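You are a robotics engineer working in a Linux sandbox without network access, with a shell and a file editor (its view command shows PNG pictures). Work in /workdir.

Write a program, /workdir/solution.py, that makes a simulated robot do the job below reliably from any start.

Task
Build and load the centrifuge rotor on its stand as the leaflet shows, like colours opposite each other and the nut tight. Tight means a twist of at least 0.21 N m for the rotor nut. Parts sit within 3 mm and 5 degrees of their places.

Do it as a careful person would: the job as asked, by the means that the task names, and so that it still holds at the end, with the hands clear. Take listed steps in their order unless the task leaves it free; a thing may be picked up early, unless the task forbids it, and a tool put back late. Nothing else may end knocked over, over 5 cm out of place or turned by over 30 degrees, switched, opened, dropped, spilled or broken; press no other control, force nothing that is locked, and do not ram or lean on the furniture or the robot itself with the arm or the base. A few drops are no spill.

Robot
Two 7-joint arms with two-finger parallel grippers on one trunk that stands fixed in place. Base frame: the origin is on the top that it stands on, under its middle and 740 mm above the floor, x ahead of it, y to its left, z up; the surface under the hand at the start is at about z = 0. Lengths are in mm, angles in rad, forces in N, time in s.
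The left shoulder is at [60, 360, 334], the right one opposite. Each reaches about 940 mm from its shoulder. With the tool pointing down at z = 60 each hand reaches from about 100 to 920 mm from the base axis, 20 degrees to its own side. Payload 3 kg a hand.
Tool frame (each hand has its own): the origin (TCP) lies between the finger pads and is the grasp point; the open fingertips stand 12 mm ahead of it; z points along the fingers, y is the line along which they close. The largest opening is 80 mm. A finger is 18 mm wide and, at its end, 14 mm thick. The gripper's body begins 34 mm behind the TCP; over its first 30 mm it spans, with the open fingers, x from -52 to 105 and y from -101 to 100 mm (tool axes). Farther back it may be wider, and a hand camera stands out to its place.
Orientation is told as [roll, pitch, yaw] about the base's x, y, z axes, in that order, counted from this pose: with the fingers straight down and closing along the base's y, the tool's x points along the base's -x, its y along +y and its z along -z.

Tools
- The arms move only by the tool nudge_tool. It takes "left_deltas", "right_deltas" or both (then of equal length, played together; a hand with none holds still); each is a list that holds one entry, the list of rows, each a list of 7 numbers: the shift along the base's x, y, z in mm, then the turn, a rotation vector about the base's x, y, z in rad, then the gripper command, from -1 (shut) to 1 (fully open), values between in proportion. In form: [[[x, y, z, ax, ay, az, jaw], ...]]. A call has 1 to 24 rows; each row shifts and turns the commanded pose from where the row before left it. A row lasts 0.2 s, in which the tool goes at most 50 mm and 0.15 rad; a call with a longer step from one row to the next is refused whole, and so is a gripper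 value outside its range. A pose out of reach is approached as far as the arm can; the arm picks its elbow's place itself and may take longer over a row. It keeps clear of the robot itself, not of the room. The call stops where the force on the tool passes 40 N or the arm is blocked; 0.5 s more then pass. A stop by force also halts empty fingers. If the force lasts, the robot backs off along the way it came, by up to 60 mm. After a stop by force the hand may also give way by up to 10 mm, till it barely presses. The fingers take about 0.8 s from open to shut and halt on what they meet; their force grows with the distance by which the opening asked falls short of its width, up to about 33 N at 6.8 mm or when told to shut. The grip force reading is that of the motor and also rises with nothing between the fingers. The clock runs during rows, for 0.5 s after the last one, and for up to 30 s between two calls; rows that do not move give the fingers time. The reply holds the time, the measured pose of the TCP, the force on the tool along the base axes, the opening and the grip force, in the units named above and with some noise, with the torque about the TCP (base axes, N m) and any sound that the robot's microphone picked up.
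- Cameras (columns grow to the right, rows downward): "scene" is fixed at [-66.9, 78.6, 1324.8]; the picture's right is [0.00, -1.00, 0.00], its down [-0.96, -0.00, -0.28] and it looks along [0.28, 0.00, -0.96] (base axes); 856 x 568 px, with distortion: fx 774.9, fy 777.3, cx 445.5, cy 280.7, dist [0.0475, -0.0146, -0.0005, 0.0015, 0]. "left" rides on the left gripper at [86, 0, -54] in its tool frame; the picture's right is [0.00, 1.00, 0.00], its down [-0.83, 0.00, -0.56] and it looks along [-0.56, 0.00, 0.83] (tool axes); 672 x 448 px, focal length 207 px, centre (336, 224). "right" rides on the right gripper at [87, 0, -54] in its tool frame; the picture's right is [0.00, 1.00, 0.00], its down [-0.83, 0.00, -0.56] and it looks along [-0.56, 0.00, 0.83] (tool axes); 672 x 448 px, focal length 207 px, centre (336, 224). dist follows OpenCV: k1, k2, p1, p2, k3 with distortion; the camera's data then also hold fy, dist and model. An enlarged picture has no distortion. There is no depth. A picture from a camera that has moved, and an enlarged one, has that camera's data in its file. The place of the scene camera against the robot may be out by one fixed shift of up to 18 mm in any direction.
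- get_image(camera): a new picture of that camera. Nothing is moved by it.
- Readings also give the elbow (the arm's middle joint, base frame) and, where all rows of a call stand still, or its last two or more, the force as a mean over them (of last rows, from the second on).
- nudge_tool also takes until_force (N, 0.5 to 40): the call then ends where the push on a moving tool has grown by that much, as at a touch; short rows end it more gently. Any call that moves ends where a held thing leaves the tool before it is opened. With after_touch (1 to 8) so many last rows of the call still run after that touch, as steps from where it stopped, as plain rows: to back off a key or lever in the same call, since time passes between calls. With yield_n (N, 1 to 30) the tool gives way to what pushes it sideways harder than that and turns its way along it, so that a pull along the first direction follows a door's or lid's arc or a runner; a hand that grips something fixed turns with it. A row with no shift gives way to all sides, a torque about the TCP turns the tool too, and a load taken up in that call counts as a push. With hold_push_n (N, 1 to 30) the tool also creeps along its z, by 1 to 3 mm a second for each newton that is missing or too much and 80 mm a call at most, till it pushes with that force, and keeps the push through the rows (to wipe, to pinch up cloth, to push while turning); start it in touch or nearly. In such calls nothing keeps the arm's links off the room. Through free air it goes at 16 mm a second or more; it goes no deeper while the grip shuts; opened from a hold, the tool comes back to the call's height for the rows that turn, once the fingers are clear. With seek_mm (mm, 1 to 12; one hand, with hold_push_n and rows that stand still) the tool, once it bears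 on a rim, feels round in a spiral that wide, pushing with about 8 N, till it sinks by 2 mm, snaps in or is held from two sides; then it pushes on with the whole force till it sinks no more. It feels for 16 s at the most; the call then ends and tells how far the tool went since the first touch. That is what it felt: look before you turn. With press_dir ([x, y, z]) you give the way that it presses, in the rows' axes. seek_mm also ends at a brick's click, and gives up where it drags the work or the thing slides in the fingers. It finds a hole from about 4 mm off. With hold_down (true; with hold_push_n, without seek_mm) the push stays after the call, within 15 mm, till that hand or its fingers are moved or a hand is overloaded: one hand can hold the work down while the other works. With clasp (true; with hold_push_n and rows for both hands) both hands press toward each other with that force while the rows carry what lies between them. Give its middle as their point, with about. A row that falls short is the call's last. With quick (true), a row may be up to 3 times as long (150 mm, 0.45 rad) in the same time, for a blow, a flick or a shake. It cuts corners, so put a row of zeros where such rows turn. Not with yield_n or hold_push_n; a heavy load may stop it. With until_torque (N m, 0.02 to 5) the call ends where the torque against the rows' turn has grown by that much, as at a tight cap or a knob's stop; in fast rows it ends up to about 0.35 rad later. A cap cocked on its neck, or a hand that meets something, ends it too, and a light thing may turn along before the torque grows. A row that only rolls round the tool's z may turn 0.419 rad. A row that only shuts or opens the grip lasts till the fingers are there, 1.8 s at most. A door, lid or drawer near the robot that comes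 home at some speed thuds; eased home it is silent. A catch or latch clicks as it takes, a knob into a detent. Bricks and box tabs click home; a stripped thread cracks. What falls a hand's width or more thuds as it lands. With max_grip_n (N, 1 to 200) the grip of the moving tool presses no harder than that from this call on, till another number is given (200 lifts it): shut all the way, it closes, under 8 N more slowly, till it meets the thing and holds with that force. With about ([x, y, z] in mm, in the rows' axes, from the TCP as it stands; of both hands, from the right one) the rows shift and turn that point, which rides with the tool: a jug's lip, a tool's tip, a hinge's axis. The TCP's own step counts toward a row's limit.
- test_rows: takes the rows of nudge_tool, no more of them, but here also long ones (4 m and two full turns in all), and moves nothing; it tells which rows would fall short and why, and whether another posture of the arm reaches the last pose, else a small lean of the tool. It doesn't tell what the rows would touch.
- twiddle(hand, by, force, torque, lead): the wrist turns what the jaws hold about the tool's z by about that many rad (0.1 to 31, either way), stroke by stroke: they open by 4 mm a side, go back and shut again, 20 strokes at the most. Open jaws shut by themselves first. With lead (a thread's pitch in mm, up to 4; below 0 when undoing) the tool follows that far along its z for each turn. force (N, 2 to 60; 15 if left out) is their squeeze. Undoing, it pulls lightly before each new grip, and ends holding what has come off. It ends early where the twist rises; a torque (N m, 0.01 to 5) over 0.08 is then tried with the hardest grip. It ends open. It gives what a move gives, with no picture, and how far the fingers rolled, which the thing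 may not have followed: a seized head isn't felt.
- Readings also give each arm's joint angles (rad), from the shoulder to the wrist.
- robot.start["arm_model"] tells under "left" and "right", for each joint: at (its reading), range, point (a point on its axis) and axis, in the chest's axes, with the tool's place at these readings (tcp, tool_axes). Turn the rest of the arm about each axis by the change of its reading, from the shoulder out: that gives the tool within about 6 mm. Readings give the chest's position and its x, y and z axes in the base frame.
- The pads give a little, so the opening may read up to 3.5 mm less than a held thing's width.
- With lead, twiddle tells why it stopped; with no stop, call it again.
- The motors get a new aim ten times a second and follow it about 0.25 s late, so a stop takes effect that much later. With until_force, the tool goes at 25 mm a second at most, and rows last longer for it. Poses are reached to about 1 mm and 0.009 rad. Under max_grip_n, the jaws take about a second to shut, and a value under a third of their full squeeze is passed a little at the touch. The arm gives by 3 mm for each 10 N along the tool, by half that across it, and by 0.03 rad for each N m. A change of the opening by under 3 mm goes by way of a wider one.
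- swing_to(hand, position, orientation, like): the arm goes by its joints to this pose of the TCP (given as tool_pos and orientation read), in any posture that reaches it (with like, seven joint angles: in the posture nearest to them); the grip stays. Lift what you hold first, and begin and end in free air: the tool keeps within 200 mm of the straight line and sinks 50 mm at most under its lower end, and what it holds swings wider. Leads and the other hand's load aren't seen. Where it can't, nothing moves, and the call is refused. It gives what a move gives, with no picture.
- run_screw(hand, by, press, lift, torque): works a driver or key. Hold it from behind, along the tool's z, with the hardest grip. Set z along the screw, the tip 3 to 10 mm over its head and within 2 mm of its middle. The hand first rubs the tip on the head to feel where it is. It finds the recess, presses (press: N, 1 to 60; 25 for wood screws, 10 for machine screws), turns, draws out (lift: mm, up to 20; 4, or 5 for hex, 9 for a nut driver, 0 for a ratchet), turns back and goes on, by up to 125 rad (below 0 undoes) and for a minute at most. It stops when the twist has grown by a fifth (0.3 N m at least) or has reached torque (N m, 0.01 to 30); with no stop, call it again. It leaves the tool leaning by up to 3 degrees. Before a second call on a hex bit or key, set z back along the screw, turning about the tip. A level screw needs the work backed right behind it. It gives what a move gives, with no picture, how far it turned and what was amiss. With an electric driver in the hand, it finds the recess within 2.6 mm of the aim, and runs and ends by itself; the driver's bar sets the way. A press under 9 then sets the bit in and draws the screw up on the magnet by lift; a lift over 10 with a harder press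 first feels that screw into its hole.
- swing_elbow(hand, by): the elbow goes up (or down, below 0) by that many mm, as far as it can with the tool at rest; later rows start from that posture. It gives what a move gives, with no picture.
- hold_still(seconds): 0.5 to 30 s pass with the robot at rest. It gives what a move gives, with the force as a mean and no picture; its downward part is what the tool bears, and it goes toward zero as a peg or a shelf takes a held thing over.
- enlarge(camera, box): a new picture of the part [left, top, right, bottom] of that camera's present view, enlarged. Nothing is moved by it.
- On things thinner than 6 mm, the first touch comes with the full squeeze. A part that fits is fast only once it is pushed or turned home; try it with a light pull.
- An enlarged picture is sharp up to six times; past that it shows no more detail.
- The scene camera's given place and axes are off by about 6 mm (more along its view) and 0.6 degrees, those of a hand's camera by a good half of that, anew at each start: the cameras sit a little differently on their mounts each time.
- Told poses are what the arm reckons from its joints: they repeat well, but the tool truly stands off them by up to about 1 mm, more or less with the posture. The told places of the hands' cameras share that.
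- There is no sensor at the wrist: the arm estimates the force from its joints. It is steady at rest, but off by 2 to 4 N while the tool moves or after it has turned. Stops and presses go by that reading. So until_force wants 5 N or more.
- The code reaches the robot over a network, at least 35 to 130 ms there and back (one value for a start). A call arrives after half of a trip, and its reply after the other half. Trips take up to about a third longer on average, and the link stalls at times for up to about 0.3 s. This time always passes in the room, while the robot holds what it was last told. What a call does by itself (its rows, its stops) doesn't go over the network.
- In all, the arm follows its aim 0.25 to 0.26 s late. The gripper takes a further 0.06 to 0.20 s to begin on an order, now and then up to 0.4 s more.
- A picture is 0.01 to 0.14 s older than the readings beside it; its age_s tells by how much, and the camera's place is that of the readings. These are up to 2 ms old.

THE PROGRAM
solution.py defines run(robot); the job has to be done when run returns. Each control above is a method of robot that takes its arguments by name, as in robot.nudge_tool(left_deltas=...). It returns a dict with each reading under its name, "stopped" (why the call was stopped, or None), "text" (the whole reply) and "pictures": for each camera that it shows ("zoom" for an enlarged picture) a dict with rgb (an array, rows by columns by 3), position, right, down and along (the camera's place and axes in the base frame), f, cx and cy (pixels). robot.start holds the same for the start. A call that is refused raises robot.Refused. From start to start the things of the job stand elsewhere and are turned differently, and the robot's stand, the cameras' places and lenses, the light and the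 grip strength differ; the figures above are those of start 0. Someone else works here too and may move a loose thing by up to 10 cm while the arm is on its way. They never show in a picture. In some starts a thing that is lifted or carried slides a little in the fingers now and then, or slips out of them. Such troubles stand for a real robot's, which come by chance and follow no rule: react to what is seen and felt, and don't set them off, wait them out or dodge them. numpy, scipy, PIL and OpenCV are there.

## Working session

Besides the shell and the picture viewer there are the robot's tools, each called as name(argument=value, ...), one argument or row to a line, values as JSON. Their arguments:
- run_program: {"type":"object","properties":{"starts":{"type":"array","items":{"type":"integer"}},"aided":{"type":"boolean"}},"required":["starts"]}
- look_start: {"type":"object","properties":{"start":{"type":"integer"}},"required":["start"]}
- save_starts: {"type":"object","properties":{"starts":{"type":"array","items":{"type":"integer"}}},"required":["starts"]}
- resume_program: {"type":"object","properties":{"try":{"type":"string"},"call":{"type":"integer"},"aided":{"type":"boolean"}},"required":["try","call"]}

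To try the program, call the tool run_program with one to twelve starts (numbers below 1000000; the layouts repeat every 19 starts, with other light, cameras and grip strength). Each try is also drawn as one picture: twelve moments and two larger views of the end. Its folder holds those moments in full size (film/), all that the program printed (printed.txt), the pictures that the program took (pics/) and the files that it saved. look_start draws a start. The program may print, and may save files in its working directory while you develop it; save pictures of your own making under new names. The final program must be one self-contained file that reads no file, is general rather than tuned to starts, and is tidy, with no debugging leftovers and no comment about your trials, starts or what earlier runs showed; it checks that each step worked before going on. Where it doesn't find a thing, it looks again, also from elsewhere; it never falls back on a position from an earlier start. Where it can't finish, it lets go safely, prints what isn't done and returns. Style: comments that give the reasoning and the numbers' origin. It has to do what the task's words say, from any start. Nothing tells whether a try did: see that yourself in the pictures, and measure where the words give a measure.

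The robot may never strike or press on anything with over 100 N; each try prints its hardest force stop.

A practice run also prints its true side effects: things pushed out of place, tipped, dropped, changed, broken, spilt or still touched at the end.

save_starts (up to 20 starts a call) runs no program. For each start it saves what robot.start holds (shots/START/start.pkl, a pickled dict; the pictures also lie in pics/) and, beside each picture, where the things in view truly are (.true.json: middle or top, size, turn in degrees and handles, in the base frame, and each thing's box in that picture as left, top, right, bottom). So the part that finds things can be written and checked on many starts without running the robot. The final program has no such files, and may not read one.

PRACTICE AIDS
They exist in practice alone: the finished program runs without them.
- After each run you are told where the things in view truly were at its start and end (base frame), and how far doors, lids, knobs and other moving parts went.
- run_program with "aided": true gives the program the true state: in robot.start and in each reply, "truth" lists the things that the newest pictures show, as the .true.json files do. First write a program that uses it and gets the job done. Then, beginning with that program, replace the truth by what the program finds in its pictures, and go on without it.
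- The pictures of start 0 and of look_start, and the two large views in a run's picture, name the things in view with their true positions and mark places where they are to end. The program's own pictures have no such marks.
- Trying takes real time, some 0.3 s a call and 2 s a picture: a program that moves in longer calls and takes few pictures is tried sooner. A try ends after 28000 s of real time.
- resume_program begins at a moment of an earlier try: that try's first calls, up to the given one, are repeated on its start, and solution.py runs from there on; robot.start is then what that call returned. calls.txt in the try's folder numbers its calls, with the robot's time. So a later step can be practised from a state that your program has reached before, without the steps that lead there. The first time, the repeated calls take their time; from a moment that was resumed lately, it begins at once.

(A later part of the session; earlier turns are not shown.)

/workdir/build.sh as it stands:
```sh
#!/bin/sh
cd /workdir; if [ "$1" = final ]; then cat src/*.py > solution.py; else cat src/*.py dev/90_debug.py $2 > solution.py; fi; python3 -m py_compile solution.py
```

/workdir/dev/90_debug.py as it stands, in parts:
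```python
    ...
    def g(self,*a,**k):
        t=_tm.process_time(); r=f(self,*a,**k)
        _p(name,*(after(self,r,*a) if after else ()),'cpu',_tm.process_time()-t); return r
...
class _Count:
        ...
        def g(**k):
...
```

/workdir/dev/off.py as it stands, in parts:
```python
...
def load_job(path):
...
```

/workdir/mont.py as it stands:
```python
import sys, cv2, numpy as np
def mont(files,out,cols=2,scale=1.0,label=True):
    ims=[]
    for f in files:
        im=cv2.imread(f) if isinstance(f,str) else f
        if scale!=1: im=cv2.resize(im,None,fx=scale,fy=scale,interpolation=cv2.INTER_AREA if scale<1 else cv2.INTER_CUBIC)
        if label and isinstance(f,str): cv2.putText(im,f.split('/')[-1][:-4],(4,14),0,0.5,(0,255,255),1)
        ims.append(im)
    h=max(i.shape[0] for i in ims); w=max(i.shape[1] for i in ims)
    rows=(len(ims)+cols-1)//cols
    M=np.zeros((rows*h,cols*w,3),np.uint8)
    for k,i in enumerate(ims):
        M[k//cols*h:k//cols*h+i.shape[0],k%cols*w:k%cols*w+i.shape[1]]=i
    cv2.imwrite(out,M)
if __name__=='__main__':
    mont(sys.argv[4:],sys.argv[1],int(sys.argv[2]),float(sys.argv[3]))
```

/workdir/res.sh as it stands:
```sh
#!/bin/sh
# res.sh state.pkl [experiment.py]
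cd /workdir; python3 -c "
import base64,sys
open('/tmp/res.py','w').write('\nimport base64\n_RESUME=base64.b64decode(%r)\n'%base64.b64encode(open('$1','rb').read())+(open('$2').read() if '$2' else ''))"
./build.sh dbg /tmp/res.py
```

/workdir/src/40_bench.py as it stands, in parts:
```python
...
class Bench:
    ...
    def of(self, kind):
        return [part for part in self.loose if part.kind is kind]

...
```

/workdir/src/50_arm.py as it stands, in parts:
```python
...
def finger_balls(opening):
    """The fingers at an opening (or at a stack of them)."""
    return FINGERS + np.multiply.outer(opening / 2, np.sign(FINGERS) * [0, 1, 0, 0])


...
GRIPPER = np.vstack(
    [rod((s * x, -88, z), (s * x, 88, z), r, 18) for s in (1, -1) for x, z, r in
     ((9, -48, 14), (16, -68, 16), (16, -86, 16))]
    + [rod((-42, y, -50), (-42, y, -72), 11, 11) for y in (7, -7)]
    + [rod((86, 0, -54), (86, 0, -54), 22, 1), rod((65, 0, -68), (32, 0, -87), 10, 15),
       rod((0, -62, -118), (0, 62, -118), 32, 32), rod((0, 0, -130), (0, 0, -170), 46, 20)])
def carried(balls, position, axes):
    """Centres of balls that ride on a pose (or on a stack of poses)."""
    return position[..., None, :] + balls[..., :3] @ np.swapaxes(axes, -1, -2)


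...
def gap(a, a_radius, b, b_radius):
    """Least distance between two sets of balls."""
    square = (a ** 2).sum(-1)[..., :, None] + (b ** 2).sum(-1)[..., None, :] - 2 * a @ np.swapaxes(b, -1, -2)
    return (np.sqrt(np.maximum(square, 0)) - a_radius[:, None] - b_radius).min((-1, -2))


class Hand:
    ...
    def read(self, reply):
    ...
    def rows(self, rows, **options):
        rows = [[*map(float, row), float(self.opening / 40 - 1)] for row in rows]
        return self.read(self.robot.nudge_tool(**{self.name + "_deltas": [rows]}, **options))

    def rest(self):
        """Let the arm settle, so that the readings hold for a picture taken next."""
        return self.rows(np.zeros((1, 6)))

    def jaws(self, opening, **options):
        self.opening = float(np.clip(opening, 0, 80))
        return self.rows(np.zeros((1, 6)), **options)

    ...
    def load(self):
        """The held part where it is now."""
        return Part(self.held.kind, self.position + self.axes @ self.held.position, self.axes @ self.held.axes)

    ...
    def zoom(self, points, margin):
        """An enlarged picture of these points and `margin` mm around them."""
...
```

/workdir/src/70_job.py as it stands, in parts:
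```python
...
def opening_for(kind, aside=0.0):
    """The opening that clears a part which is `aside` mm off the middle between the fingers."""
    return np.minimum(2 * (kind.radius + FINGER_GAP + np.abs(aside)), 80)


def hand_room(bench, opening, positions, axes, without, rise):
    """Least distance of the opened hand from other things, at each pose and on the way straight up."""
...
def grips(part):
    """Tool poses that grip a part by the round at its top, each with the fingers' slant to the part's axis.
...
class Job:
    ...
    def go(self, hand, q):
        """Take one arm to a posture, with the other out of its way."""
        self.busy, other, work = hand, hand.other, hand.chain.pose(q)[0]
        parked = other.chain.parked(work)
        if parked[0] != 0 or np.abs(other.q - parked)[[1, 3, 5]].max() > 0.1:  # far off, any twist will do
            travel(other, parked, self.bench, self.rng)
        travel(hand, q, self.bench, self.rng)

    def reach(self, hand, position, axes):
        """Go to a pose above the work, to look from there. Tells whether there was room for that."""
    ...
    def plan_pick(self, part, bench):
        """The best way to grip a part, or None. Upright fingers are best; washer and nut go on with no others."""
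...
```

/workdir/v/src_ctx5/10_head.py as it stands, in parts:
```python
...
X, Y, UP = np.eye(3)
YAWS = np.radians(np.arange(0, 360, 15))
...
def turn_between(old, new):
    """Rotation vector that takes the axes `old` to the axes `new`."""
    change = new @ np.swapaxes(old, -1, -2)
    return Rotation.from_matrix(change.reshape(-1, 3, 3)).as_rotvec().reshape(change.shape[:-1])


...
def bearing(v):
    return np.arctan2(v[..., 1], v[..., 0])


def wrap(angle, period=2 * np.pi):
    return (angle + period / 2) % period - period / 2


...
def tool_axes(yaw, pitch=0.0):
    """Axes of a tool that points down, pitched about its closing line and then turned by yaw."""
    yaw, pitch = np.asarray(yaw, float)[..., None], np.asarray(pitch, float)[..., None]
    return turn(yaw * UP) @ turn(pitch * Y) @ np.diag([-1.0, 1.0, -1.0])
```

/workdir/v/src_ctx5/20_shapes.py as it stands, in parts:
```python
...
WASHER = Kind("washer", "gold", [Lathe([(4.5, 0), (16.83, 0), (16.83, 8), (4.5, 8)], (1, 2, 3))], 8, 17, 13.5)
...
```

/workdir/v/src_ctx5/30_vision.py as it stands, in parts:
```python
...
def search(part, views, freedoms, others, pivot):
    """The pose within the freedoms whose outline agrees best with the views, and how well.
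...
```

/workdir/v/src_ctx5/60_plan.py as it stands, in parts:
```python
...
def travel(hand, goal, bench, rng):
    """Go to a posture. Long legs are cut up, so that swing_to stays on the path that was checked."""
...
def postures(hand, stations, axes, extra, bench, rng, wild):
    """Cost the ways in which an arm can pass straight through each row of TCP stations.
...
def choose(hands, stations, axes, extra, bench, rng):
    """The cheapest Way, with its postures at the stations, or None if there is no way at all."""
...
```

resume_program(
  try="031_start53",
  call=103,
)

```text
start 53: the program crashed; ended at 170 s after 10 calls; force stops 0; side effects: none; picture: runs/032_start53/film.png
truly, at the start (base frame, mm): rotor yoke middle [305.0, 163.0, 14.0], turned -90.0 degrees; clamp washer middle [86.0, 16.0, 4.0], turned 13.0 degrees; rotor bucket middle [80.0, -135.0, 43.0], turned 157.0 degrees; tube adapter middle [268.0, -167.0, 23.0], turned -161.0 degrees; rotor bucket middle [268.0, -382.0, 43.0], turned -124.0 degrees; tube adapter middle [159.0, -83.0, 23.0], turned 38.0 degrees; rotor bucket middle [364.0, -169.0, 43.0], turned -142.0 degrees; tube adapter middle [312.0, -274.0, 23.0], turned -161.0 degrees; rotor bucket middle [495.0, -237.0, 43.0], turned -86.0 degrees; tube adapter middle [202.0, -224.0, 23.0], turned -42.0 degrees; purple-capped tube middle [392.0, 294.0, 64.0], turned -98.0 degrees; purple-capped tube middle [398.0, 342.0, 64.0], turned -98.0 degrees; rotor nut middle [138.0, 118.0, 8.0], turned 125.0 degrees; leaflet middle [579.0, 34.0, 133.0], turned -90.0 degrees; carton of wipes middle [595.0, -390.0, 38.0], turned -90.0 degrees; carton of seals middle [480.0, -395.0, 20.0], turned -90.0 degrees
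truly, at the end (base frame, mm): rotor yoke middle [315.0, -10.0, 114.0], turned -90.0 degrees; clamp washer middle [86.0, 16.0, 4.0], turned 13.0 degrees; rotor bucket middle [80.0, -135.0, 43.0], turned 157.0 degrees; tube adapter middle [268.0, -167.0, 23.0], turned -161.0 degrees; tube adapter middle [159.0, -83.0, 23.0], turned 38.0 degrees; rotor bucket middle [364.0, -169.0, 43.0], turned -142.0 degrees; tube adapter middle [312.0, -274.0, 23.0], turned -161.0 degrees; rotor bucket middle [495.0, -237.0, 43.0], turned -86.0 degrees; tube adapter middle [202.0, -224.0, 23.0], turned -42.0 degrees; purple-capped tube middle [392.0, 294.0, 64.0], turned -98.0 degrees; purple-capped tube middle [398.0, 342.0, 64.0], turned -98.0 degrees; rotor stand middle [315.0, -10.0, 73.0], turned -90.0 degrees; tube stand middle [395.0, 318.0, 33.0], turned -98.0 degrees
Traceback (most recent call last):
  File "solution.py", line 1730, in run
    if _RESUME: return globals().get('_experiment',lambda j:(j.work(True),j.withdraw(),print('left',len(j.steps))))(_resume(robot))
                       ~~~~~~~~~~~~~~~~~~~~~~~~~~~~~~~~~~~~~~~~~~~~~~~~~~~~~~~~~~~~~~~~~~~~~~~~~~~~~~~~~~~~~~~~~~~~^^^^^^^^^^^^^^^^
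  File "solution.py", line 1738, in _experiment
    job.do(job.steps[0]); job.bench.fitted.append(job.steps.pop(0).part)
    ~~~~~~^^^^^^^^^^^^^^
  File "solution.py", line 1703, in _dodo
    return _do(self,step,*a)
  File "solution.py", line 1551, in do
    hand = self.fit_in(step)
  File "solution.py", line 1527, in fit_in
    hand = self.pick(sorted(self.bench.of(step.kind), key=lambda p: length(p.position - step.part.position)))
  File "solution.py", line 1366, in pick
    self.grip(part, way)
    ~~~~~~~~~^^^^^^^^^^^
  File "solution.py", line 1352, in grip
    hand.move(position + (2 * kind.radius + 10 if part.lying else kind.height - kind.hold + 22) * UP, axes)
    ~~~~~~~~~^^^^^^^^^^^^^^^^^^^^^^^^^^^^^^^^^^^^^^^^^^^^^^^^^^^^^^^^^^^^^^^^^^^^^^^^^^^^^^^^^^^^^^^^^^^^^^
  File "solution.py", line 902, in move
    raise Setback(f"the {self.name} hand did not arrive")
<run_path>.Setback: the right hand did not arrive
```

```bash
cd /workdir && cat runs/032_start53/log.txt; ls runs/032_start53 runs/032_start53/pics
```

```text
[161] STEP 1 washer call 2
[161] plan_pick washer [86.99, 17.4, 0.0] right yaw 60.0 lean 48.0 cost 18.48 [1.38, 0.48, -0.03, 2.23, 0.25, 1.26, 0.12] cpu 1.06
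[167]   fit 1 washer 0.79 top [86.1, 16.24, 8.0] d [-0.89, -1.16, 0.0] turn [0.0, 0.0, 0.0]
[170]   glide right at [102.3, 7.6, 51.0] miss [0.62, 0.36, 18.28] rot [0.05, -0.12, 0.07] F [2.6, 1.5, -0.4] w 79.9
[170]   glide right at [102.3, 7.7, 51.2] miss [0.62, 0.46, 18.48] rot [0.05, -0.12, 0.07] F [2.8, 0.7, -0.7] w 79.9
runs/032_start53:
calls.txt
film
film.png
fit001.jpg
fit001.pkl
log.txt
pics
printed.txt
solution.py
state_002.pkl

runs/032_start53/pics:
124_zoom.json
124_zoom.png
132_right.json
132_right.png
133_zoom.json
133_zoom.png
```

```bash
cd /workdir && cat > /tmp/exp.py <<'E'
def _experiment(job):
    w=job.bench.of(WASHER)[0]; w.position[:2]=86,16
    way=job.plan_pick(w,job.bench); h=way.hand
    job.go(h,way.postures[0]); h.jaws(80)
    pos,ax,sl,asd=grips(w); p=pos[way.number]
    def test(rows,jaw=1):
        r=job.robot.test_rows(**{h.name+'_deltas':[[[*map(float,x),jaw] for x in rows]]})
        return r
    r=test([[0,0,-5,0,0,0]]*9); print(r.keys()); print(r['text'])
    r=h.rows([[0,0,-5,0,0,0]]*9); print(r['text'])
    cv2.imwrite('near.png',job.robot.get_image(camera='scene')['pictures']['scene']['rgb'][...,::-1])
    cv2.imwrite('near2.png',job.robot.get_image(camera=h.name)['pictures'][h.name]['rgb'][...,::-1])
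    o=h.other
    job.busy=o
    try:
        way=choose([o],np.array([[[300,200,120.]]]),tool_axes(np.array([-2.4]),np.array([0.3])),np.zeros(1),job.bench,job.rng)
        travel(o,way.postures[0],job.bench,job.rng); o.rest()
        cv2.imwrite('near3.png',o.zoom(np.array([[60,0,0],[60,0,160.],[150,0,100]]),20).rgb[...,::-1])
    except Exception as e: print(e)
E
./res.sh runs/031_start53/state_103.pkl /tmp/exp.py
```

```text
(no output)
```

resume_program(
  try="031_start53",
  call=103,
)

```text
start 53: the program ran to its end; ended at 176 s after 17 calls; force stops 0; side effects: none; picture: runs/033_start53/film.png
truly, at the start (base frame, mm): rotor yoke middle [305.0, 163.0, 14.0], turned -90.0 degrees; clamp washer middle [86.0, 16.0, 4.0], turned 13.0 degrees; rotor bucket middle [80.0, -135.0, 43.0], turned 157.0 degrees; tube adapter middle [268.0, -167.0, 23.0], turned -161.0 degrees; rotor bucket middle [268.0, -382.0, 43.0], turned -124.0 degrees; tube adapter middle [159.0, -83.0, 23.0], turned 38.0 degrees; rotor bucket middle [364.0, -169.0, 43.0], turned -142.0 degrees; tube adapter middle [312.0, -274.0, 23.0], turned -161.0 degrees; rotor bucket middle [495.0, -237.0, 43.0], turned -86.0 degrees; tube adapter middle [202.0, -224.0, 23.0], turned -42.0 degrees; purple-capped tube middle [392.0, 294.0, 64.0], turned -98.0 degrees; purple-capped tube middle [398.0, 342.0, 64.0], turned -98.0 degrees; rotor nut middle [138.0, 118.0, 8.0], turned 125.0 degrees; leaflet middle [579.0, 34.0, 133.0], turned -90.0 degrees; carton of wipes middle [595.0, -390.0, 38.0], turned -90.0 degrees; carton of seals middle [480.0, -395.0, 20.0], turned -90.0 degrees
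truly, at the end (base frame, mm): rotor yoke middle [315.0, -10.0, 114.0], turned -90.0 degrees; clamp washer middle [86.0, 16.0, 4.0], turned 13.0 degrees; rotor bucket middle [80.0, -135.0, 43.0], turned 157.0 degrees; tube adapter middle [268.0, -167.0, 23.0], turned -161.0 degrees; tube adapter middle [159.0, -83.0, 23.0], turned 38.0 degrees; rotor bucket middle [364.0, -169.0, 43.0], turned -142.0 degrees; rotor bucket middle [495.0, -237.0, 43.0], turned -86.0 degrees; tube adapter middle [202.0, -224.0, 23.0], turned -42.0 degrees; purple-capped tube middle [392.0, 294.0, 64.0], turned -98.0 degrees; purple-capped tube middle [398.0, 342.0, 64.0], turned -98.0 degrees; rotor nut middle [138.0, 118.0, 8.0], turned 125.0 degrees; tube stand middle [395.0, 318.0, 33.0], turned -98.0 degrees; rotor stand middle [315.0, -10.0, 73.0], turned -90.0 degrees; leaflet middle [579.0, 34.0, 133.0], turned -90.0 degrees; carton of spares middle [595.0, 440.0, 30.0], turned -90.0 degrees
dict_keys(['stopped', 'text', 'right hand would fall short', 'pictures'])
right hand would fall short: row 3, 4, 5, 6, 7, 8, 9 (row 3: the arm would meet the robot's body; short by 5.0 mm and 0.0 rad; another posture of the arm reaches the last pose)
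time: 168.3
left_tool_pos: [587.3, 360.2, 607.3]
left_orientation: [0.0, -0.003, 0.004]
left_ft_force: [-0.7, 2.2, 1.3]
left_moment: [-0.16, -0.14, 0.04]
left_gripper_width: 79.9
left_grasp_force: 0.0
left_joint angles: [0.372, -0.003, -0.37, 1.354, -0.002, 1.787, 0.003]
left_elbow: [142.0, 360.0, 650.1]
right_tool_pos: [101.2, 6.8, 52.6]
right_orientation: [-0.002, 0.839, 1.047]
right_ft_force: [1.9, 2.7, -0.8]
right_moment: [-0.25, 0.15, 0.17]
right_gripper_width: 79.9
right_grasp_force: 0.1
right_joint angles: [1.346, 0.496, 0.005, 2.225, 0.236, 1.246, 0.133]
right_elbow: [109.0, -142.1, 573.0]
right hand out of reach, approached as far as the arm can: row 3 (row 3: the arm would meet the robot's body; short by 5.0 mm and 0.0 rad)
right joints allow a turn about the tool's z of: [2.269, -4.712]
chest position: [0.1, 0.1, 333.9]
chest axes: [[1.0, 0.0, 0.0], [0.0, 1.0, 0.0], [0.0, 0.0, 1.0]]
head pan, tilt: [-0.016, 1.162]
the left arm refuses a posture (it found no way there; nothing moved)
```

```bash
cd /workdir; cat runs/033_start53/printed.txt; ls runs/033_start53
```

```text
dict_keys(['stopped', 'text', 'right hand would fall short', 'pictures'])
right hand would fall short: row 3, 4, 5, 6, 7, 8, 9 (row 3: the arm would meet the robot's body; short by 5.0 mm and 0.0 rad; another posture of the arm reaches the last pose)
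time: 168.3
left_tool_pos: [587.3, 360.2, 607.3]
left_orientation: [0.0, -0.003, 0.004]
left_ft_force: [-0.7, 2.2, 1.3]
left_moment: [-0.16, -0.14, 0.04]
left_gripper_width: 79.9
left_grasp_force: 0.0
left_joint angles: [0.372, -0.003, -0.37, 1.354, -0.002, 1.787, 0.003]
left_elbow: [142.0, 360.0, 650.1]
right_tool_pos: [101.2, 6.8, 52.6]
right_orientation: [-0.002, 0.839, 1.047]
right_ft_force: [1.9, 2.7, -0.8]
right_moment: [-0.25, 0.15, 0.17]
right_gripper_width: 79.9
right_grasp_force: 0.1
right_joint angles: [1.346, 0.496, 0.005, 2.225, 0.236, 1.246, 0.133]
right_elbow: [109.0, -142.1, 573.0]
right hand out of reach, approached as far as the arm can: row 3 (row 3: the arm would meet the robot's body; short by 5.0 mm and 0.0 rad)
right joints allow a turn about the tool's z of: [2.269, -4.712]
chest position: [0.1, 0.1, 333.9]
chest axes: [[1.0, 0.0, 0.0], [0.0, 1.0, 0.0], [0.0, 0.0, 1.0]]
head pan, tilt: [-0.016, 1.162]
the left arm refuses a posture (it found no way there; nothing moved)
calls.txt
film
film.png
log.txt
near.png
near2.png
pics
printed.txt
solution.py
```

```bash
cd /workdir && python3 mont.py v/a.jpg 2 1.3 runs/033_start53/near.png runs/033_start53/near2.png; ls runs/033_start53/film
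```

```text
00_159s.png
01_159s.png
02_168s.png
03_168s.png
04_168s.png
05_168s.png
06_168s.png
07_168s.png
08_168s.png
09_168s.png
10_176s.png
11_176s.png
```

View /workdir/v/a.jpg

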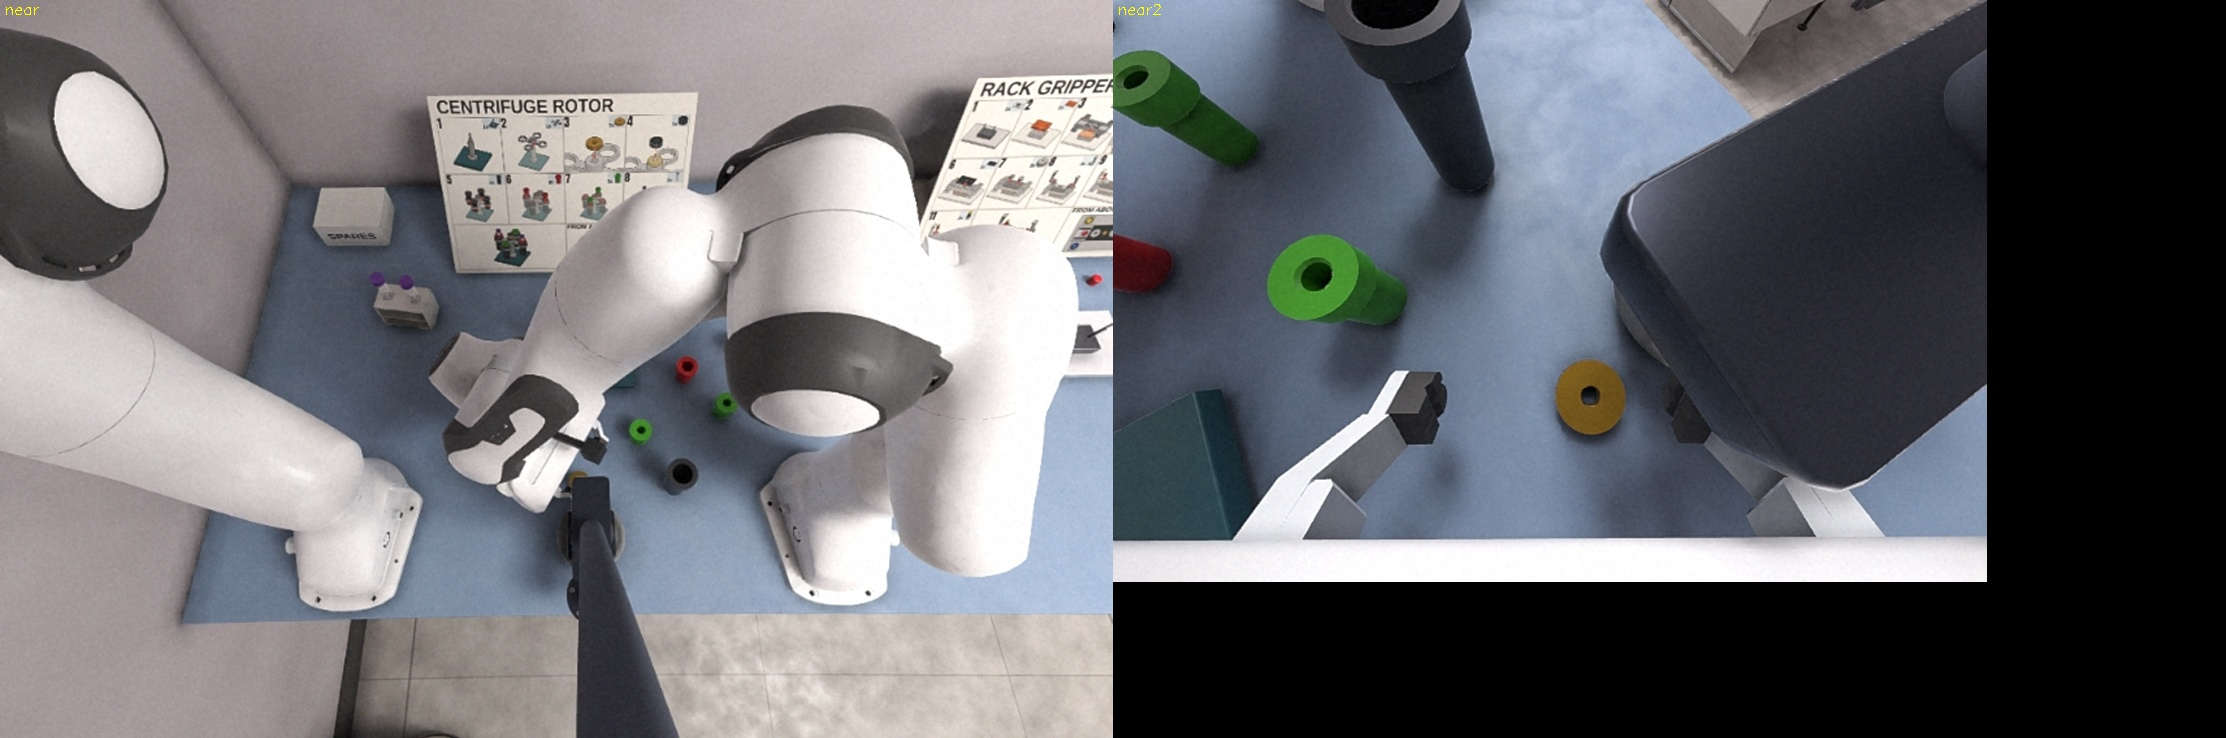

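View /workdir/runs/033_start53/film.png

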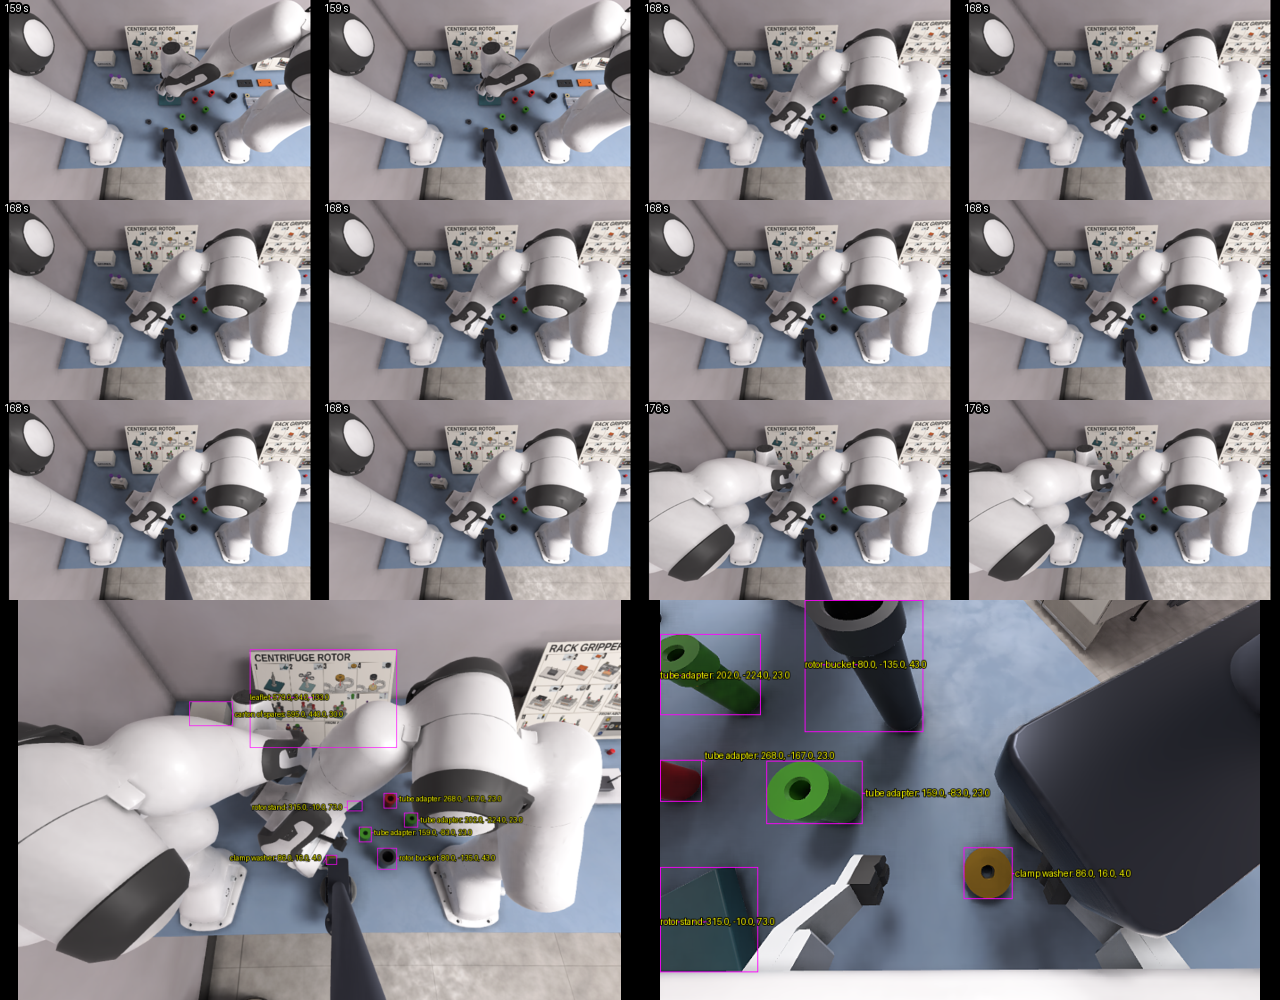

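```bash
cd /workdir && cat > /tmp/exp.py <<'E'
def _experiment(job):
    import re,time
    h=job.hands[1]; rng=np.random.default_rng(1)
    job.reach(h,np.array([200,0,230.]),tool_axes(1.57)); h.jaws(80)
    b=copy.copy(job.bench); b.loose=[]; b.fitted=[]; b.stand=None; b.rack=[]
    def room(p,ax,op):
        B=np.vstack([GRIPPER,finger_balls(op)])
        return b.gap(carried(B,p,ax),B[:,3],table=False)
    out=[]; t0=time.time()
    for k in range(400):
        if time.time()-t0>330: break
        yaw=rng.uniform(-1,4.2); pitch=rng.choice([0,0,rng.uniform(-.5,.85),rng.uniform(-.5,.85)]); op=rng.choice([0.,50.,80.]); ax=tool_axes(yaw,pitch)
        if -ax[0,2]<-0.15: continue
        az=rng.uniform(-1.2,1.2); z=rng.choice([16,16,rng.uniform(16,110)]); d=np.array([np.cos(az),np.sin(az),0])
        R=np.arange(260,20,-2.); g=room(R[:,None]*d+z*UP,ax,op); r0=R[np.argmax(g<36)]
        p0=r0*d+z*UP; far=(r0+20)*d+230*UP
        half=turn_between(h.axes,ax) if abs(yaw-1.57)<2.6 else None
        if half is None: continue
        rows=[[*(far-h.position),*half],[*(p0-far),0,0,0]]+[[*(-3*d),0,0,0]]*22
        try: r=job.robot.test_rows(right_deltas=[[[*map(float,x),op/40-1] for x in rows]])
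        except Exception as e: print(e); continue
        out.append(dict(yaw=yaw,pitch=pitch,op=op,p0=p0,d=d,text=r['text'],v=r.get('right hand would fall short')))
    print(len(out),time.time()-t0); _pk.dump(out,open('probe.pkl','wb'))
E
./res.sh runs/031_start53/state_103.pkl /tmp/exp.py
```

```text
(no output)
```

resume_program(
  try="031_start53",
  call=103,
)

```text
start 53: the program ran to its end; ended at 191 s after 355 calls; force stops 0; side effects: none; picture: runs/034_start53/film.png
truly, at the start (base frame, mm): rotor yoke middle [305.0, 163.0, 14.0], turned -90.0 degrees; clamp washer middle [86.0, 16.0, 4.0], turned 13.0 degrees; rotor bucket middle [80.0, -135.0, 43.0], turned 157.0 degrees; tube adapter middle [268.0, -167.0, 23.0], turned -161.0 degrees; rotor bucket middle [268.0, -382.0, 43.0], turned -124.0 degrees; tube adapter middle [159.0, -83.0, 23.0], turned 38.0 degrees; rotor bucket middle [364.0, -169.0, 43.0], turned -142.0 degrees; tube adapter middle [312.0, -274.0, 23.0], turned -161.0 degrees; rotor bucket middle [495.0, -237.0, 43.0], turned -86.0 degrees; tube adapter middle [202.0, -224.0, 23.0], turned -42.0 degrees; purple-capped tube middle [392.0, 294.0, 64.0], turned -98.0 degrees; purple-capped tube middle [398.0, 342.0, 64.0], turned -98.0 degrees; rotor nut middle [138.0, 118.0, 8.0], turned 125.0 degrees; leaflet middle [579.0, 34.0, 133.0], turned -90.0 degrees; carton of wipes middle [595.0, -390.0, 38.0], turned -90.0 degrees; carton of seals middle [480.0, -395.0, 20.0], turned -90.0 degrees
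truly, at the end (base frame, mm): rotor yoke middle [315.0, -10.0, 114.0], turned -90.0 degrees; clamp washer middle [86.0, 16.0, 4.0], turned 13.0 degrees; rotor bucket middle [80.0, -135.0, 43.0], turned 157.0 degrees; tube adapter middle [159.0, -83.0, 23.0], turned 38.0 degrees; rotor bucket middle [364.0, -169.0, 43.0], turned -142.0 degrees; tube adapter middle [312.0, -274.0, 23.0], turned -161.0 degrees; rotor bucket middle [495.0, -237.0, 43.0], turned -86.0 degrees; purple-capped tube middle [392.0, 294.0, 64.0], turned -98.0 degrees; purple-capped tube middle [398.0, 342.0, 64.0], turned -98.0 degrees; rotor nut middle [138.0, 118.0, 8.0], turned 125.0 degrees; rotor stand middle [315.0, -10.0, 73.0], turned -90.0 degrees; leaflet middle [579.0, 34.0, 133.0], turned -90.0 degrees; tube stand middle [395.0, 318.0, 33.0], turned -98.0 degrees
349 280.3608591556549
```

```bash
cd /workdir; cat > /tmp/p6.py <<'E'
exec(open('/workdir/dev/off.py').read())
import re
job=load_job('runs/031_start53/state_103.pkl'); b=job.bench; b.loose=[]; b.fitted=[]; b.stand=None; b.rack=[]
P=pickle.load(open('/workdir/runs/034_start53/probe.pkl','rb'))
res=[]
for o in P:
    m=re.search(r'\(row (\d+): (.*?);',o['text'])
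    if not m: print('none',o['text'][:100]); continue
    n=int(m.group(1)); why=m.group(2)
    if 'body' not in why or n<3: print(n,why); continue
    p=o['p0']+(-3*o['d'])*(n-2.5); ax=tool_axes(o['yaw'],o['pitch']); B=np.vstack([GRIPPER,finger_balls(o['op'])])
    c=carried(B,p,ax); g=b.gap(c[:,None],B[:,3:4].T[0][:,None],table=False); i=g.argmin()
    res.append((g[i],n,np.degrees(o['yaw']).round(),np.degrees(o['pitch']).round(),o['op'],p.round(),B[i].round(),c[i].round()))
for r in sorted(res,key=lambda r:r[0]): print('%.1f'%r[0],*r[1:])
E
python3 /tmp/p6.py | cut -c1-160
```

```text
2 joint 2, 4 at its end (1 is at the shoulder)
1 joint 2, 4 at its end (1 is at the shoulder)
none every row is in reach
none every row is in reach
none every row is in reach
2 joint 2, 4 at its end (1 is at the shoulder)
none every row is in reach
1 the arm would meet the other arm
none every row is in reach
none every row is in reach
none every row is in reach
2 joint 2, 4 at its end (1 is at the shoulder)
none every row is in reach
none every row is in reach
none every row is in reach
none every row is in reach
1 the arm would meet the other arm
none every row is in reach
none every row is in reach
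none every row is in reach
1 joint 2, 4 at its end (1 is at the shoulder)
1 the arm would meet the other arm
none every row is in reach
none every row is in reach
none every row is in reach
none every row is in reach
none every row is in reach
2 joint 2, 4 at its end (1 is at the shoulder)
1 joint 2, 4 at its end (1 is at the shoulder)
none every row is in reach
none every row is in reach
1 joint 4 at its end (1 is at the shoulder)
1 the arm would meet the other arm
1 the arm would meet the robot's body
none every row is in reach
none every row is in reach
none every row is in reach
1 the arm would meet the other arm
none every row is in reach
none every row is in reach
none every row is in reach
1 joint 2, 4 at its end (1 is at the shoulder)
2 joint 2, 4 at its end (1 is at the shoulder)
none every row is in reach
none every row is in reach
1 the arm would meet the robot's body
none every row is in reach
none every row is in reach
none every row is in reach
none every row is in reach
2 the arm would meet the robot's body
none every row is in reach
none every row is in reach
none every row is in reach
none every row is in reach
none every row is in reach
none every row is in reach
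none every row is in reach
1 the arm would meet the other arm
none every row is in reach
1 joint 2, 4 at its end (1 is at the shoulder)
none every row is in reach
1 joint 2, 4 at its end (1 is at the shoulder)
none every row is in reach
none every row is in reach
none every row is in reach
none every row is in reach
1 the arm would meet the other arm
none every row is in reach
none every row is in reach
1 joint 2, 4 at its end (1 is at the shoulder)
none every row is in reach
none every row is in reach
none every row is in reach
none every row is in reach
2 joint 2, 4 at its end (1 is at the shoulder)
none every row is in reach
none every row is in reach
none every row is in reach
none every row is in reach
2 joint 2, 4 at its end (1 is at the shoulder)
none every row is in reach
2 joint 2, 4 at its end (1 is at the shoulder)
none every row is in reach
none every row is in reach
none every row is in reach
none every row is in reach
none every row is in reach
none every row is in reach
none every row is in reach
1 joint 2, 4 at its end (1 is at the shoulder)
none every row is in reach
none every row is in reach
none every row is in reach
none every row is in reach
none every row is in reach
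none every row is in reach
none every row is in reach
1 the arm would meet the other arm
1 the arm would meet the other arm
2 joint 2, 4 at its end (1 is at the shoulder)
1 the arm would meet the robot's body
none every row is in reach
1 joint 2, 4 at its end (1 is at the shoulder)
1 joint 2, 4 at its end (1 is at the shoulder)
none every row is in reach
1 joint 2, 4 at its end (1 is at the shoulder)
1 the arm would meet the other arm
none every row is in reach
none every row is in reach
none every row is in reach
1 the arm would meet the other arm
none every row is in reach
none every row is in reach
none every row is in reach
none every row is in reach
none every row is in reach
none every row is in reach
none every row is in reach
1 joint 2, 4 at its end (1 is at the shoulder)
none every row is in reach
none every row is in reach
none every row is in reach
none every row is in reach
none every row is in reach
1 joint 2, 4 at its end (1 is at the shoulder)
none every row is in reach
none every row is in reach
none every row is in reach
none every row is in reach
1 the arm would meet the other arm
none every row is in reach
none every row is in reach
1 joint 2, 4 at its end (1 is at the shoulder)
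none every row is in reach
none every row is in reach
none every row is in reach
none every row is in reach
2 joint 2, 4 at its end (1 is at the shoulder)
1 joint 2, 4 at its end (1 is at the shoulder)
none every row is in reach
none every row is in reach
none every row is in reach
none every row is in reach
1 the arm would meet the robot's body
1 joint 2, 4 at its end (1 is at the shoulder)
none every row is in reach
1 the arm would meet the other arm
none every row is in reach
1 joint 4 at its end (1 is at the shoulder)
none every row is in reach
2 joint 2, 4 at its end (1 is at the shoulder)
none every row is in reach
1 the arm would meet the other arm
none every row is in reach
1 the arm would meet the other arm
1 joint 4 at its end (1 is at the shoulder)
none every row is in reach
none every row is in reach
none every row is in reach
1 the arm would meet the other arm
2 joint 2, 4 at its end (1 is at the shoulder)
none every row is in reach
none every row is in reach
none every row is in reach
none every row is in reach
none every row is in reach
1 joint 4 at its end (1 is at the shoulder)
1 joint 2, 4 at its end (1 is at the shoulder)
none every row is in reach
none every row is in reach
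none every row is in reach
none every row is in reach
2 joint 2, 4 at its end (1 is at the shoulder)
none every row is in reach
1 joint 2, 4 at its end (1 is at the shoulder)
none every row is in reach
none every row is in reach
none every row is in reach
none every row is in reach
none every row is in reach
none every row is in reach
1 the arm would meet the robot's body
1 joint 2, 4 at its end (1 is at the shoulder)
none every row is in reach
none every row is in reach
1 joint 4 at its end (1 is at the shoulder)
none every row is in reach
none every row is in reach
1 joint 2, 4 at its end (1 is at the shoulder)
none every row is in reach
2 the arm would meet the robot's body
none every row is in reach
none every row is in reach
none every row is in reach
none every row is in reach
1 joint 4 at its end (1 is at the shoulder)
1 the arm would meet the other arm
none every row is in reach
none every row is in reach
2 joint 2, 4 at its end (1 is at the shoulder)
none every row is in reach
none every row is in reach
none every row is in reach
none every row is in reach
none every row is in reach
1 the arm would meet the other arm
none every row is in reach
none every row is in reach
none every row is in reach
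2 joint 2, 4 at its end (1 is at the shoulder)
2 the arm would meet the robot's body
1 the arm would meet the other arm
none every row is in reach
none every row is in reach
1 joint 2, 4 at its end (1 is at the shoulder)
none every row is in reach
none every row is in reach
none every row is in reach
1 the arm would meet the other arm
none every row is in reach
1 joint 2, 4 at its end (1 is at the shoulder)
none every row is in reach
none every row is in reach
none every row is in reach
1 the arm would meet the other arm
none every row is in reach
2 joint 2, 4 at its end (1 is at the shoulder)
2 joint 2, 4 at its end (1 is at the shoulder)
1 the arm would meet the other arm
none every row is in reach
none every row is in reach
none every row is in reach
none every row is in reach
none every row is in reach
none every row is in reach
1 the arm would meet the robot's body
none every row is in reach
none every row is in reach
2 joint 2, 4 at its end (1 is at the shoulder)
none every row is in reach
1 joint 2, 4 at its end (1 is at the shoulder)
none every row is in reach
none every row is in reach
1 joint 2, 4 at its end (1 is at the shoulder)
1 the arm would meet the robot's body
none every row is in reach
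none every row is in reach
none every row is in reach
1 the arm would meet the robot's body
none every row is in reach
1 the arm would meet the other arm
1 joint 7 at its end (1 is at the shoulder)
none every row is in reach
1 the arm would meet the robot's body
none every row is in reach
none every row is in reach
1 joint 2, 4 at its end (1 is at the shoulder)
1 joint 2, 4 at its end (1 is at the shoulder)
none every row is in reach
none every row is in reach
none every row is in reach
none every row is in reach
none every row is in reach
1 joint 2, 4 at its end (1 is at the shoulder)
1 joint 2, 4 at its end (1 is at the shoulder)
1 joint 2, 4 at its end (1 is at the shoulder)
none every row is in reach
1 joint 4 at its end (1 is at the shoulder)
none every row is in reach
none every row is in reach
2 joint 2, 4 at its end (1 is at the shoulder)
1 joint 2, 4 at its end (1 is at the shoulder)
none every row is in reach
1 the arm would meet the other arm
1 joint 2, 4 at its end (1 is at the shoulder)
2 joint 2, 4 at its end (1 is at the shoulder)
none every row is in reach
none every row is in reach
1 the arm would meet the other arm
2 joint 3, 7 at its end (1 is at the shoulder)
none every row is in reach
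none every row is in reach
none every row is in reach
none every row is in reach
none every row is in reach
1 the arm would meet the other arm
1 joint 4 at its end (1 is at the shoulder)
none every row is in reach
none every row is in reach
1 the arm would meet the other arm
none every row is in reach
1 the arm would meet the robot's body
none every row is in reach
none every row is in reach
none every row is in reach
1 joint 2, 4 at its end (1 is at the shoulder)
1 joint 2, 4 at its end (1 is at the shoulder)
none every row is in reach
none every row is in reach
none every row is in reach
none every row is in reach
-22.7 24 128.0 -18.0 50.0 [106. 102.  16.] [ 16.  88. -86.  16.] [62. 16. 93.]
-22.0 24 210.0 0.0 80.0 [118. -85.  16.] [-16. -88. -86.  16.] [ 60. -17. 102.]
-20.8 22 52.0 0.0 80.0 [124. -87.  16.] [-16.  88. -86.  16.] [ 64. -21. 102.]
-20.6 23 -36.0 0.0 80.0 [129.  66.  16.] [ 16. -88. -86.  16.] [ 64.   4. 102.]
-20.5 23 103.0 32.0 0.0 [158. -18.  16.] [ 16.  88. -86.  16.] [64. -6. 97.]
-19.6 23 69.0 39.0 80.0 [133. -46.  16.] [ 16.  88. -86.  16.] [65. 24. 93.]
-18.8 22 156.0 4.0 80.0 [ 93. 107.  16.] [ 16.  88. -86.  16.] [ 66.  22. 103.]
-18.6 23 -31.0 24.0 50.0 [ 83. 111.  16.] [ 16. -88. -86.  16.] [ 54.  25. 101.]
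-16.7 24 220.0 0.0 80.0 [121. -85.  16.] [-16. -88. -86.  16.] [ 52. -27. 102.]
-16.4 20 63.0 0.0 80.0 [140. -81.  16.] [-16.  88. -86.  16.] [ 69. -27. 102.]
-16.0 21 134.0 0.0 50.0 [ 68. 111.  16.] [ 16.  88. -68.  16.] [16. 38. 84.]
-16.0 23 127.0 0.0 50.0 [83. 99. 16.] [ 16.  88. -68.  16.] [22. 33. 84.]
-16.0 21 136.0 0.0 80.0 [ 74. 110.  16.] [ 16.  88. -68.  16.] [24. 36. 84.]
-15.7 22 -26.0 -4.0 80.0 [128.  74.  16.] [ 16. -88. -86.  16.] [ 69.   4. 101.]
-15.3 23 59.0 30.0 80.0 [ 101. -119.   16.] [   0.   62. -118.   32.] [ 78. -37. 118.]
-15.1 22 -54.0 0.0 80.0 [119.  93.  16.] [-16. -88. -68.  16.] [57. 29. 84.]
-15.1 22 -31.0 0.0 80.0 [117.  96.  36.] [ 16. -88. -68.  16.] [ 58.  29. 104.]
-14.4 20 4.0 -6.0 0.0 [ 90. 114.  16.] [ 16. -88. -86.  16.] [ 71.  25. 100.]
-14.2 21 20.0 -8.0 50.0 [121.  79.  16.] [ 86.   0. -54.  22.] [34. 47. 57.]
-14.1 24 233.0 0.0 0.0 [55. 63. 16.] [-42.   7. -72.  11.] [36. 25. 88.]
-13.4 21 22.0 40.0 50.0 [  64. -121.   16.] [ 16.  88. -86.  16.] [ 72. -23.  92.]
-12.9 23 -9.0 28.0 50.0 [ 49. -51.  16.] [ 16.  35. -68.  16.] [ 72. -19.  84.]
-10.8 22 66.0 45.0 50.0 [129. -48.  16.] [ 16.  88. -86.  16.] [69. 33. 89.]
-10.8 18 134.0 -5.0 50.0 [ 67. 122.  16.] [ 16.  88. -68.  16.] [19. 45. 82.]
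-10.2 23 -2.0 23.0 0.0 [ 62. -57.  41.] [ 16.  35. -68.  16.] [ 74. -23. 110.]
-9.9 23 38.0 38.0 0.0 [  52. -124.   76.] [ -9.  88. -48.  14.] [ 27. -32. 108.]
-9.1 23 17.0 -4.0 0.0 [120.  74.  16.] [ 86.   0. -54.  22.] [34. 47. 63.]
-7.9 24 55.0 0.0 0.0 [ 99. 101.  16.] [ 86.   0. -54.  22.] [49. 31. 70.]
-7.3 17 -30.0 0.0 80.0 [ 99. 121.  16.] [-16. -88. -68.  16.] [69. 37. 84.]
-7.2 24 40.0 39.0 80.0 [ 85. -22.  16.] [ 3. 47.  5.  7.] [51. 11. 14.]
-6.2 18 32.0 0.0 50.0 [139. -78.  16.] [ 16.  88. -68.  16.] [ 79. -12.  84.]
-5.7 16 51.0 6.0 0.0 [ 128. -111.   16.] [-16.  88. -86.  16.] [ 75. -36. 100.]
-4.3 18 -47.0 0.0 50.0 [138. -87.  16.] [ 86.   0. -54.  22.] [ 80. -24.  70.]
-4.1 16 -48.0 0.0 80.0 [109.  11. 109.] [  3. -47.   5.   7.] [ 72. -18. 104.]
-2.7 21 -8.0 42.0 0.0 [67. 72. 47.] [  9. -88. -48.  14.] [ 80. -18.  89.]
4.4 15 190.0 0.0 0.0 [120. -87.  16.] [-16. -88. -68.  16.] [89. -3. 84.]
5.1 14 24.0 0.0 0.0 [140. -80.  16.] [ 16.  88. -68.  16.] [90. -6. 84.]
5.3 14 23.0 0.0 0.0 [139. -74.  16.] [ 16.  88. -68.  16.] [90.  1. 84.]
9.1 12 86.0 0.0 80.0 [112. -87.  16.] [-16.  88. -68.  16.] [ 25. -64.  84.]
12.5 11 198.0 0.0 50.0 [139. -84.  17.] [-16. -88. -68.  16.] [97. -5. 85.]
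17.1 10 137.0 0.0 0.0 [100. -86.  72.] [-42.  -7. -50.  11.] [ 74. -52. 122.]
17.8 24 -29.0 0.0 0.0 [103.  72.  92.] [  9. -88. -48.  14.] [ 52.  -1. 140.]
18.4 8 124.0 0.0 80.0 [125. -70.  60.] [-42.   7. -50.  11.] [ 96. -39. 110.]
18.6 10 147.0 0.0 80.0 [ 97. -86.  16.] [-42.  -7. -72.  11.] [ 65. -58.  88.]
22.5 12 132.0 0.0 0.0 [ 58. -74.  92.] [ -9. -35. -48.  14.] [ 78. -43. 140.]
24.4 7 -4.0 5.0 0.0 [120. -88.  16.] [ 86.   0. -54.  22.] [ 39. -83.  77.]
26.4 8 91.0 0.0 0.0 [140. -85.  16.] [-16.  70. -68.  16.] [ 69. -70.  84.]
```

```bash
cd /workdir && cat > /tmp/exp.py <<'E'
def _experiment(job):
    import re,time
    global YAWS,PITCHES
    h=job.hands[1]
    job.reach(h,np.array([230,-40,200.]),tool_axes(1.57)); h.jaws(80)
    w=job.bench.of(WASHER)[0]; w.position[:2]=86,16
    PITCHES=np.radians([0,12,-12,20,-20,24,-24,28,-28,32,36,42,48])
    pos,ax,sl,asd=grips(w); op=opening_for(WASHER,asd)
    room=hand_room(job.bench,op,pos,ax,[w],45)
    out=[]; t0=time.time()
    for k in np.argsort(-room)[:130]:
        yaw=wrap(bearing(ax[k][:,1])-np.pi/2-1.57)
        R1=turn_between(h.axes,tool_axes(1.57+yaw/2)); R2=turn_between(tool_axes(1.57+yaw/2),ax[k])
        top=pos[k]+[0,0,130]
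        rows=[[0,0,0,*R1],[0,0,0,*R2],[*(top-h.position),0,0,0],[0,0,-70,0,0,0]]+[[0,0,-6,0,0,0]]*10
        try: r=job.robot.test_rows(right_deltas=[[[*map(float,x),float(op[k]/40-1)] for x in rows]])
        except Exception as e: print(e); continue
        print('%5.1f yaw %4.0f pitch %3.0f aside %3.0f'%(room[k],np.degrees(yaw+1.57),np.degrees(np.arcsin(ax[k][2,0])),asd[k]),r['text'].replace('right hand would fall short:','').replace(' of the arm reaches the last pose',''))
E
./res.sh runs/031_start53/state_103.pkl /tmp/exp.py
```

```text
(no output)
```

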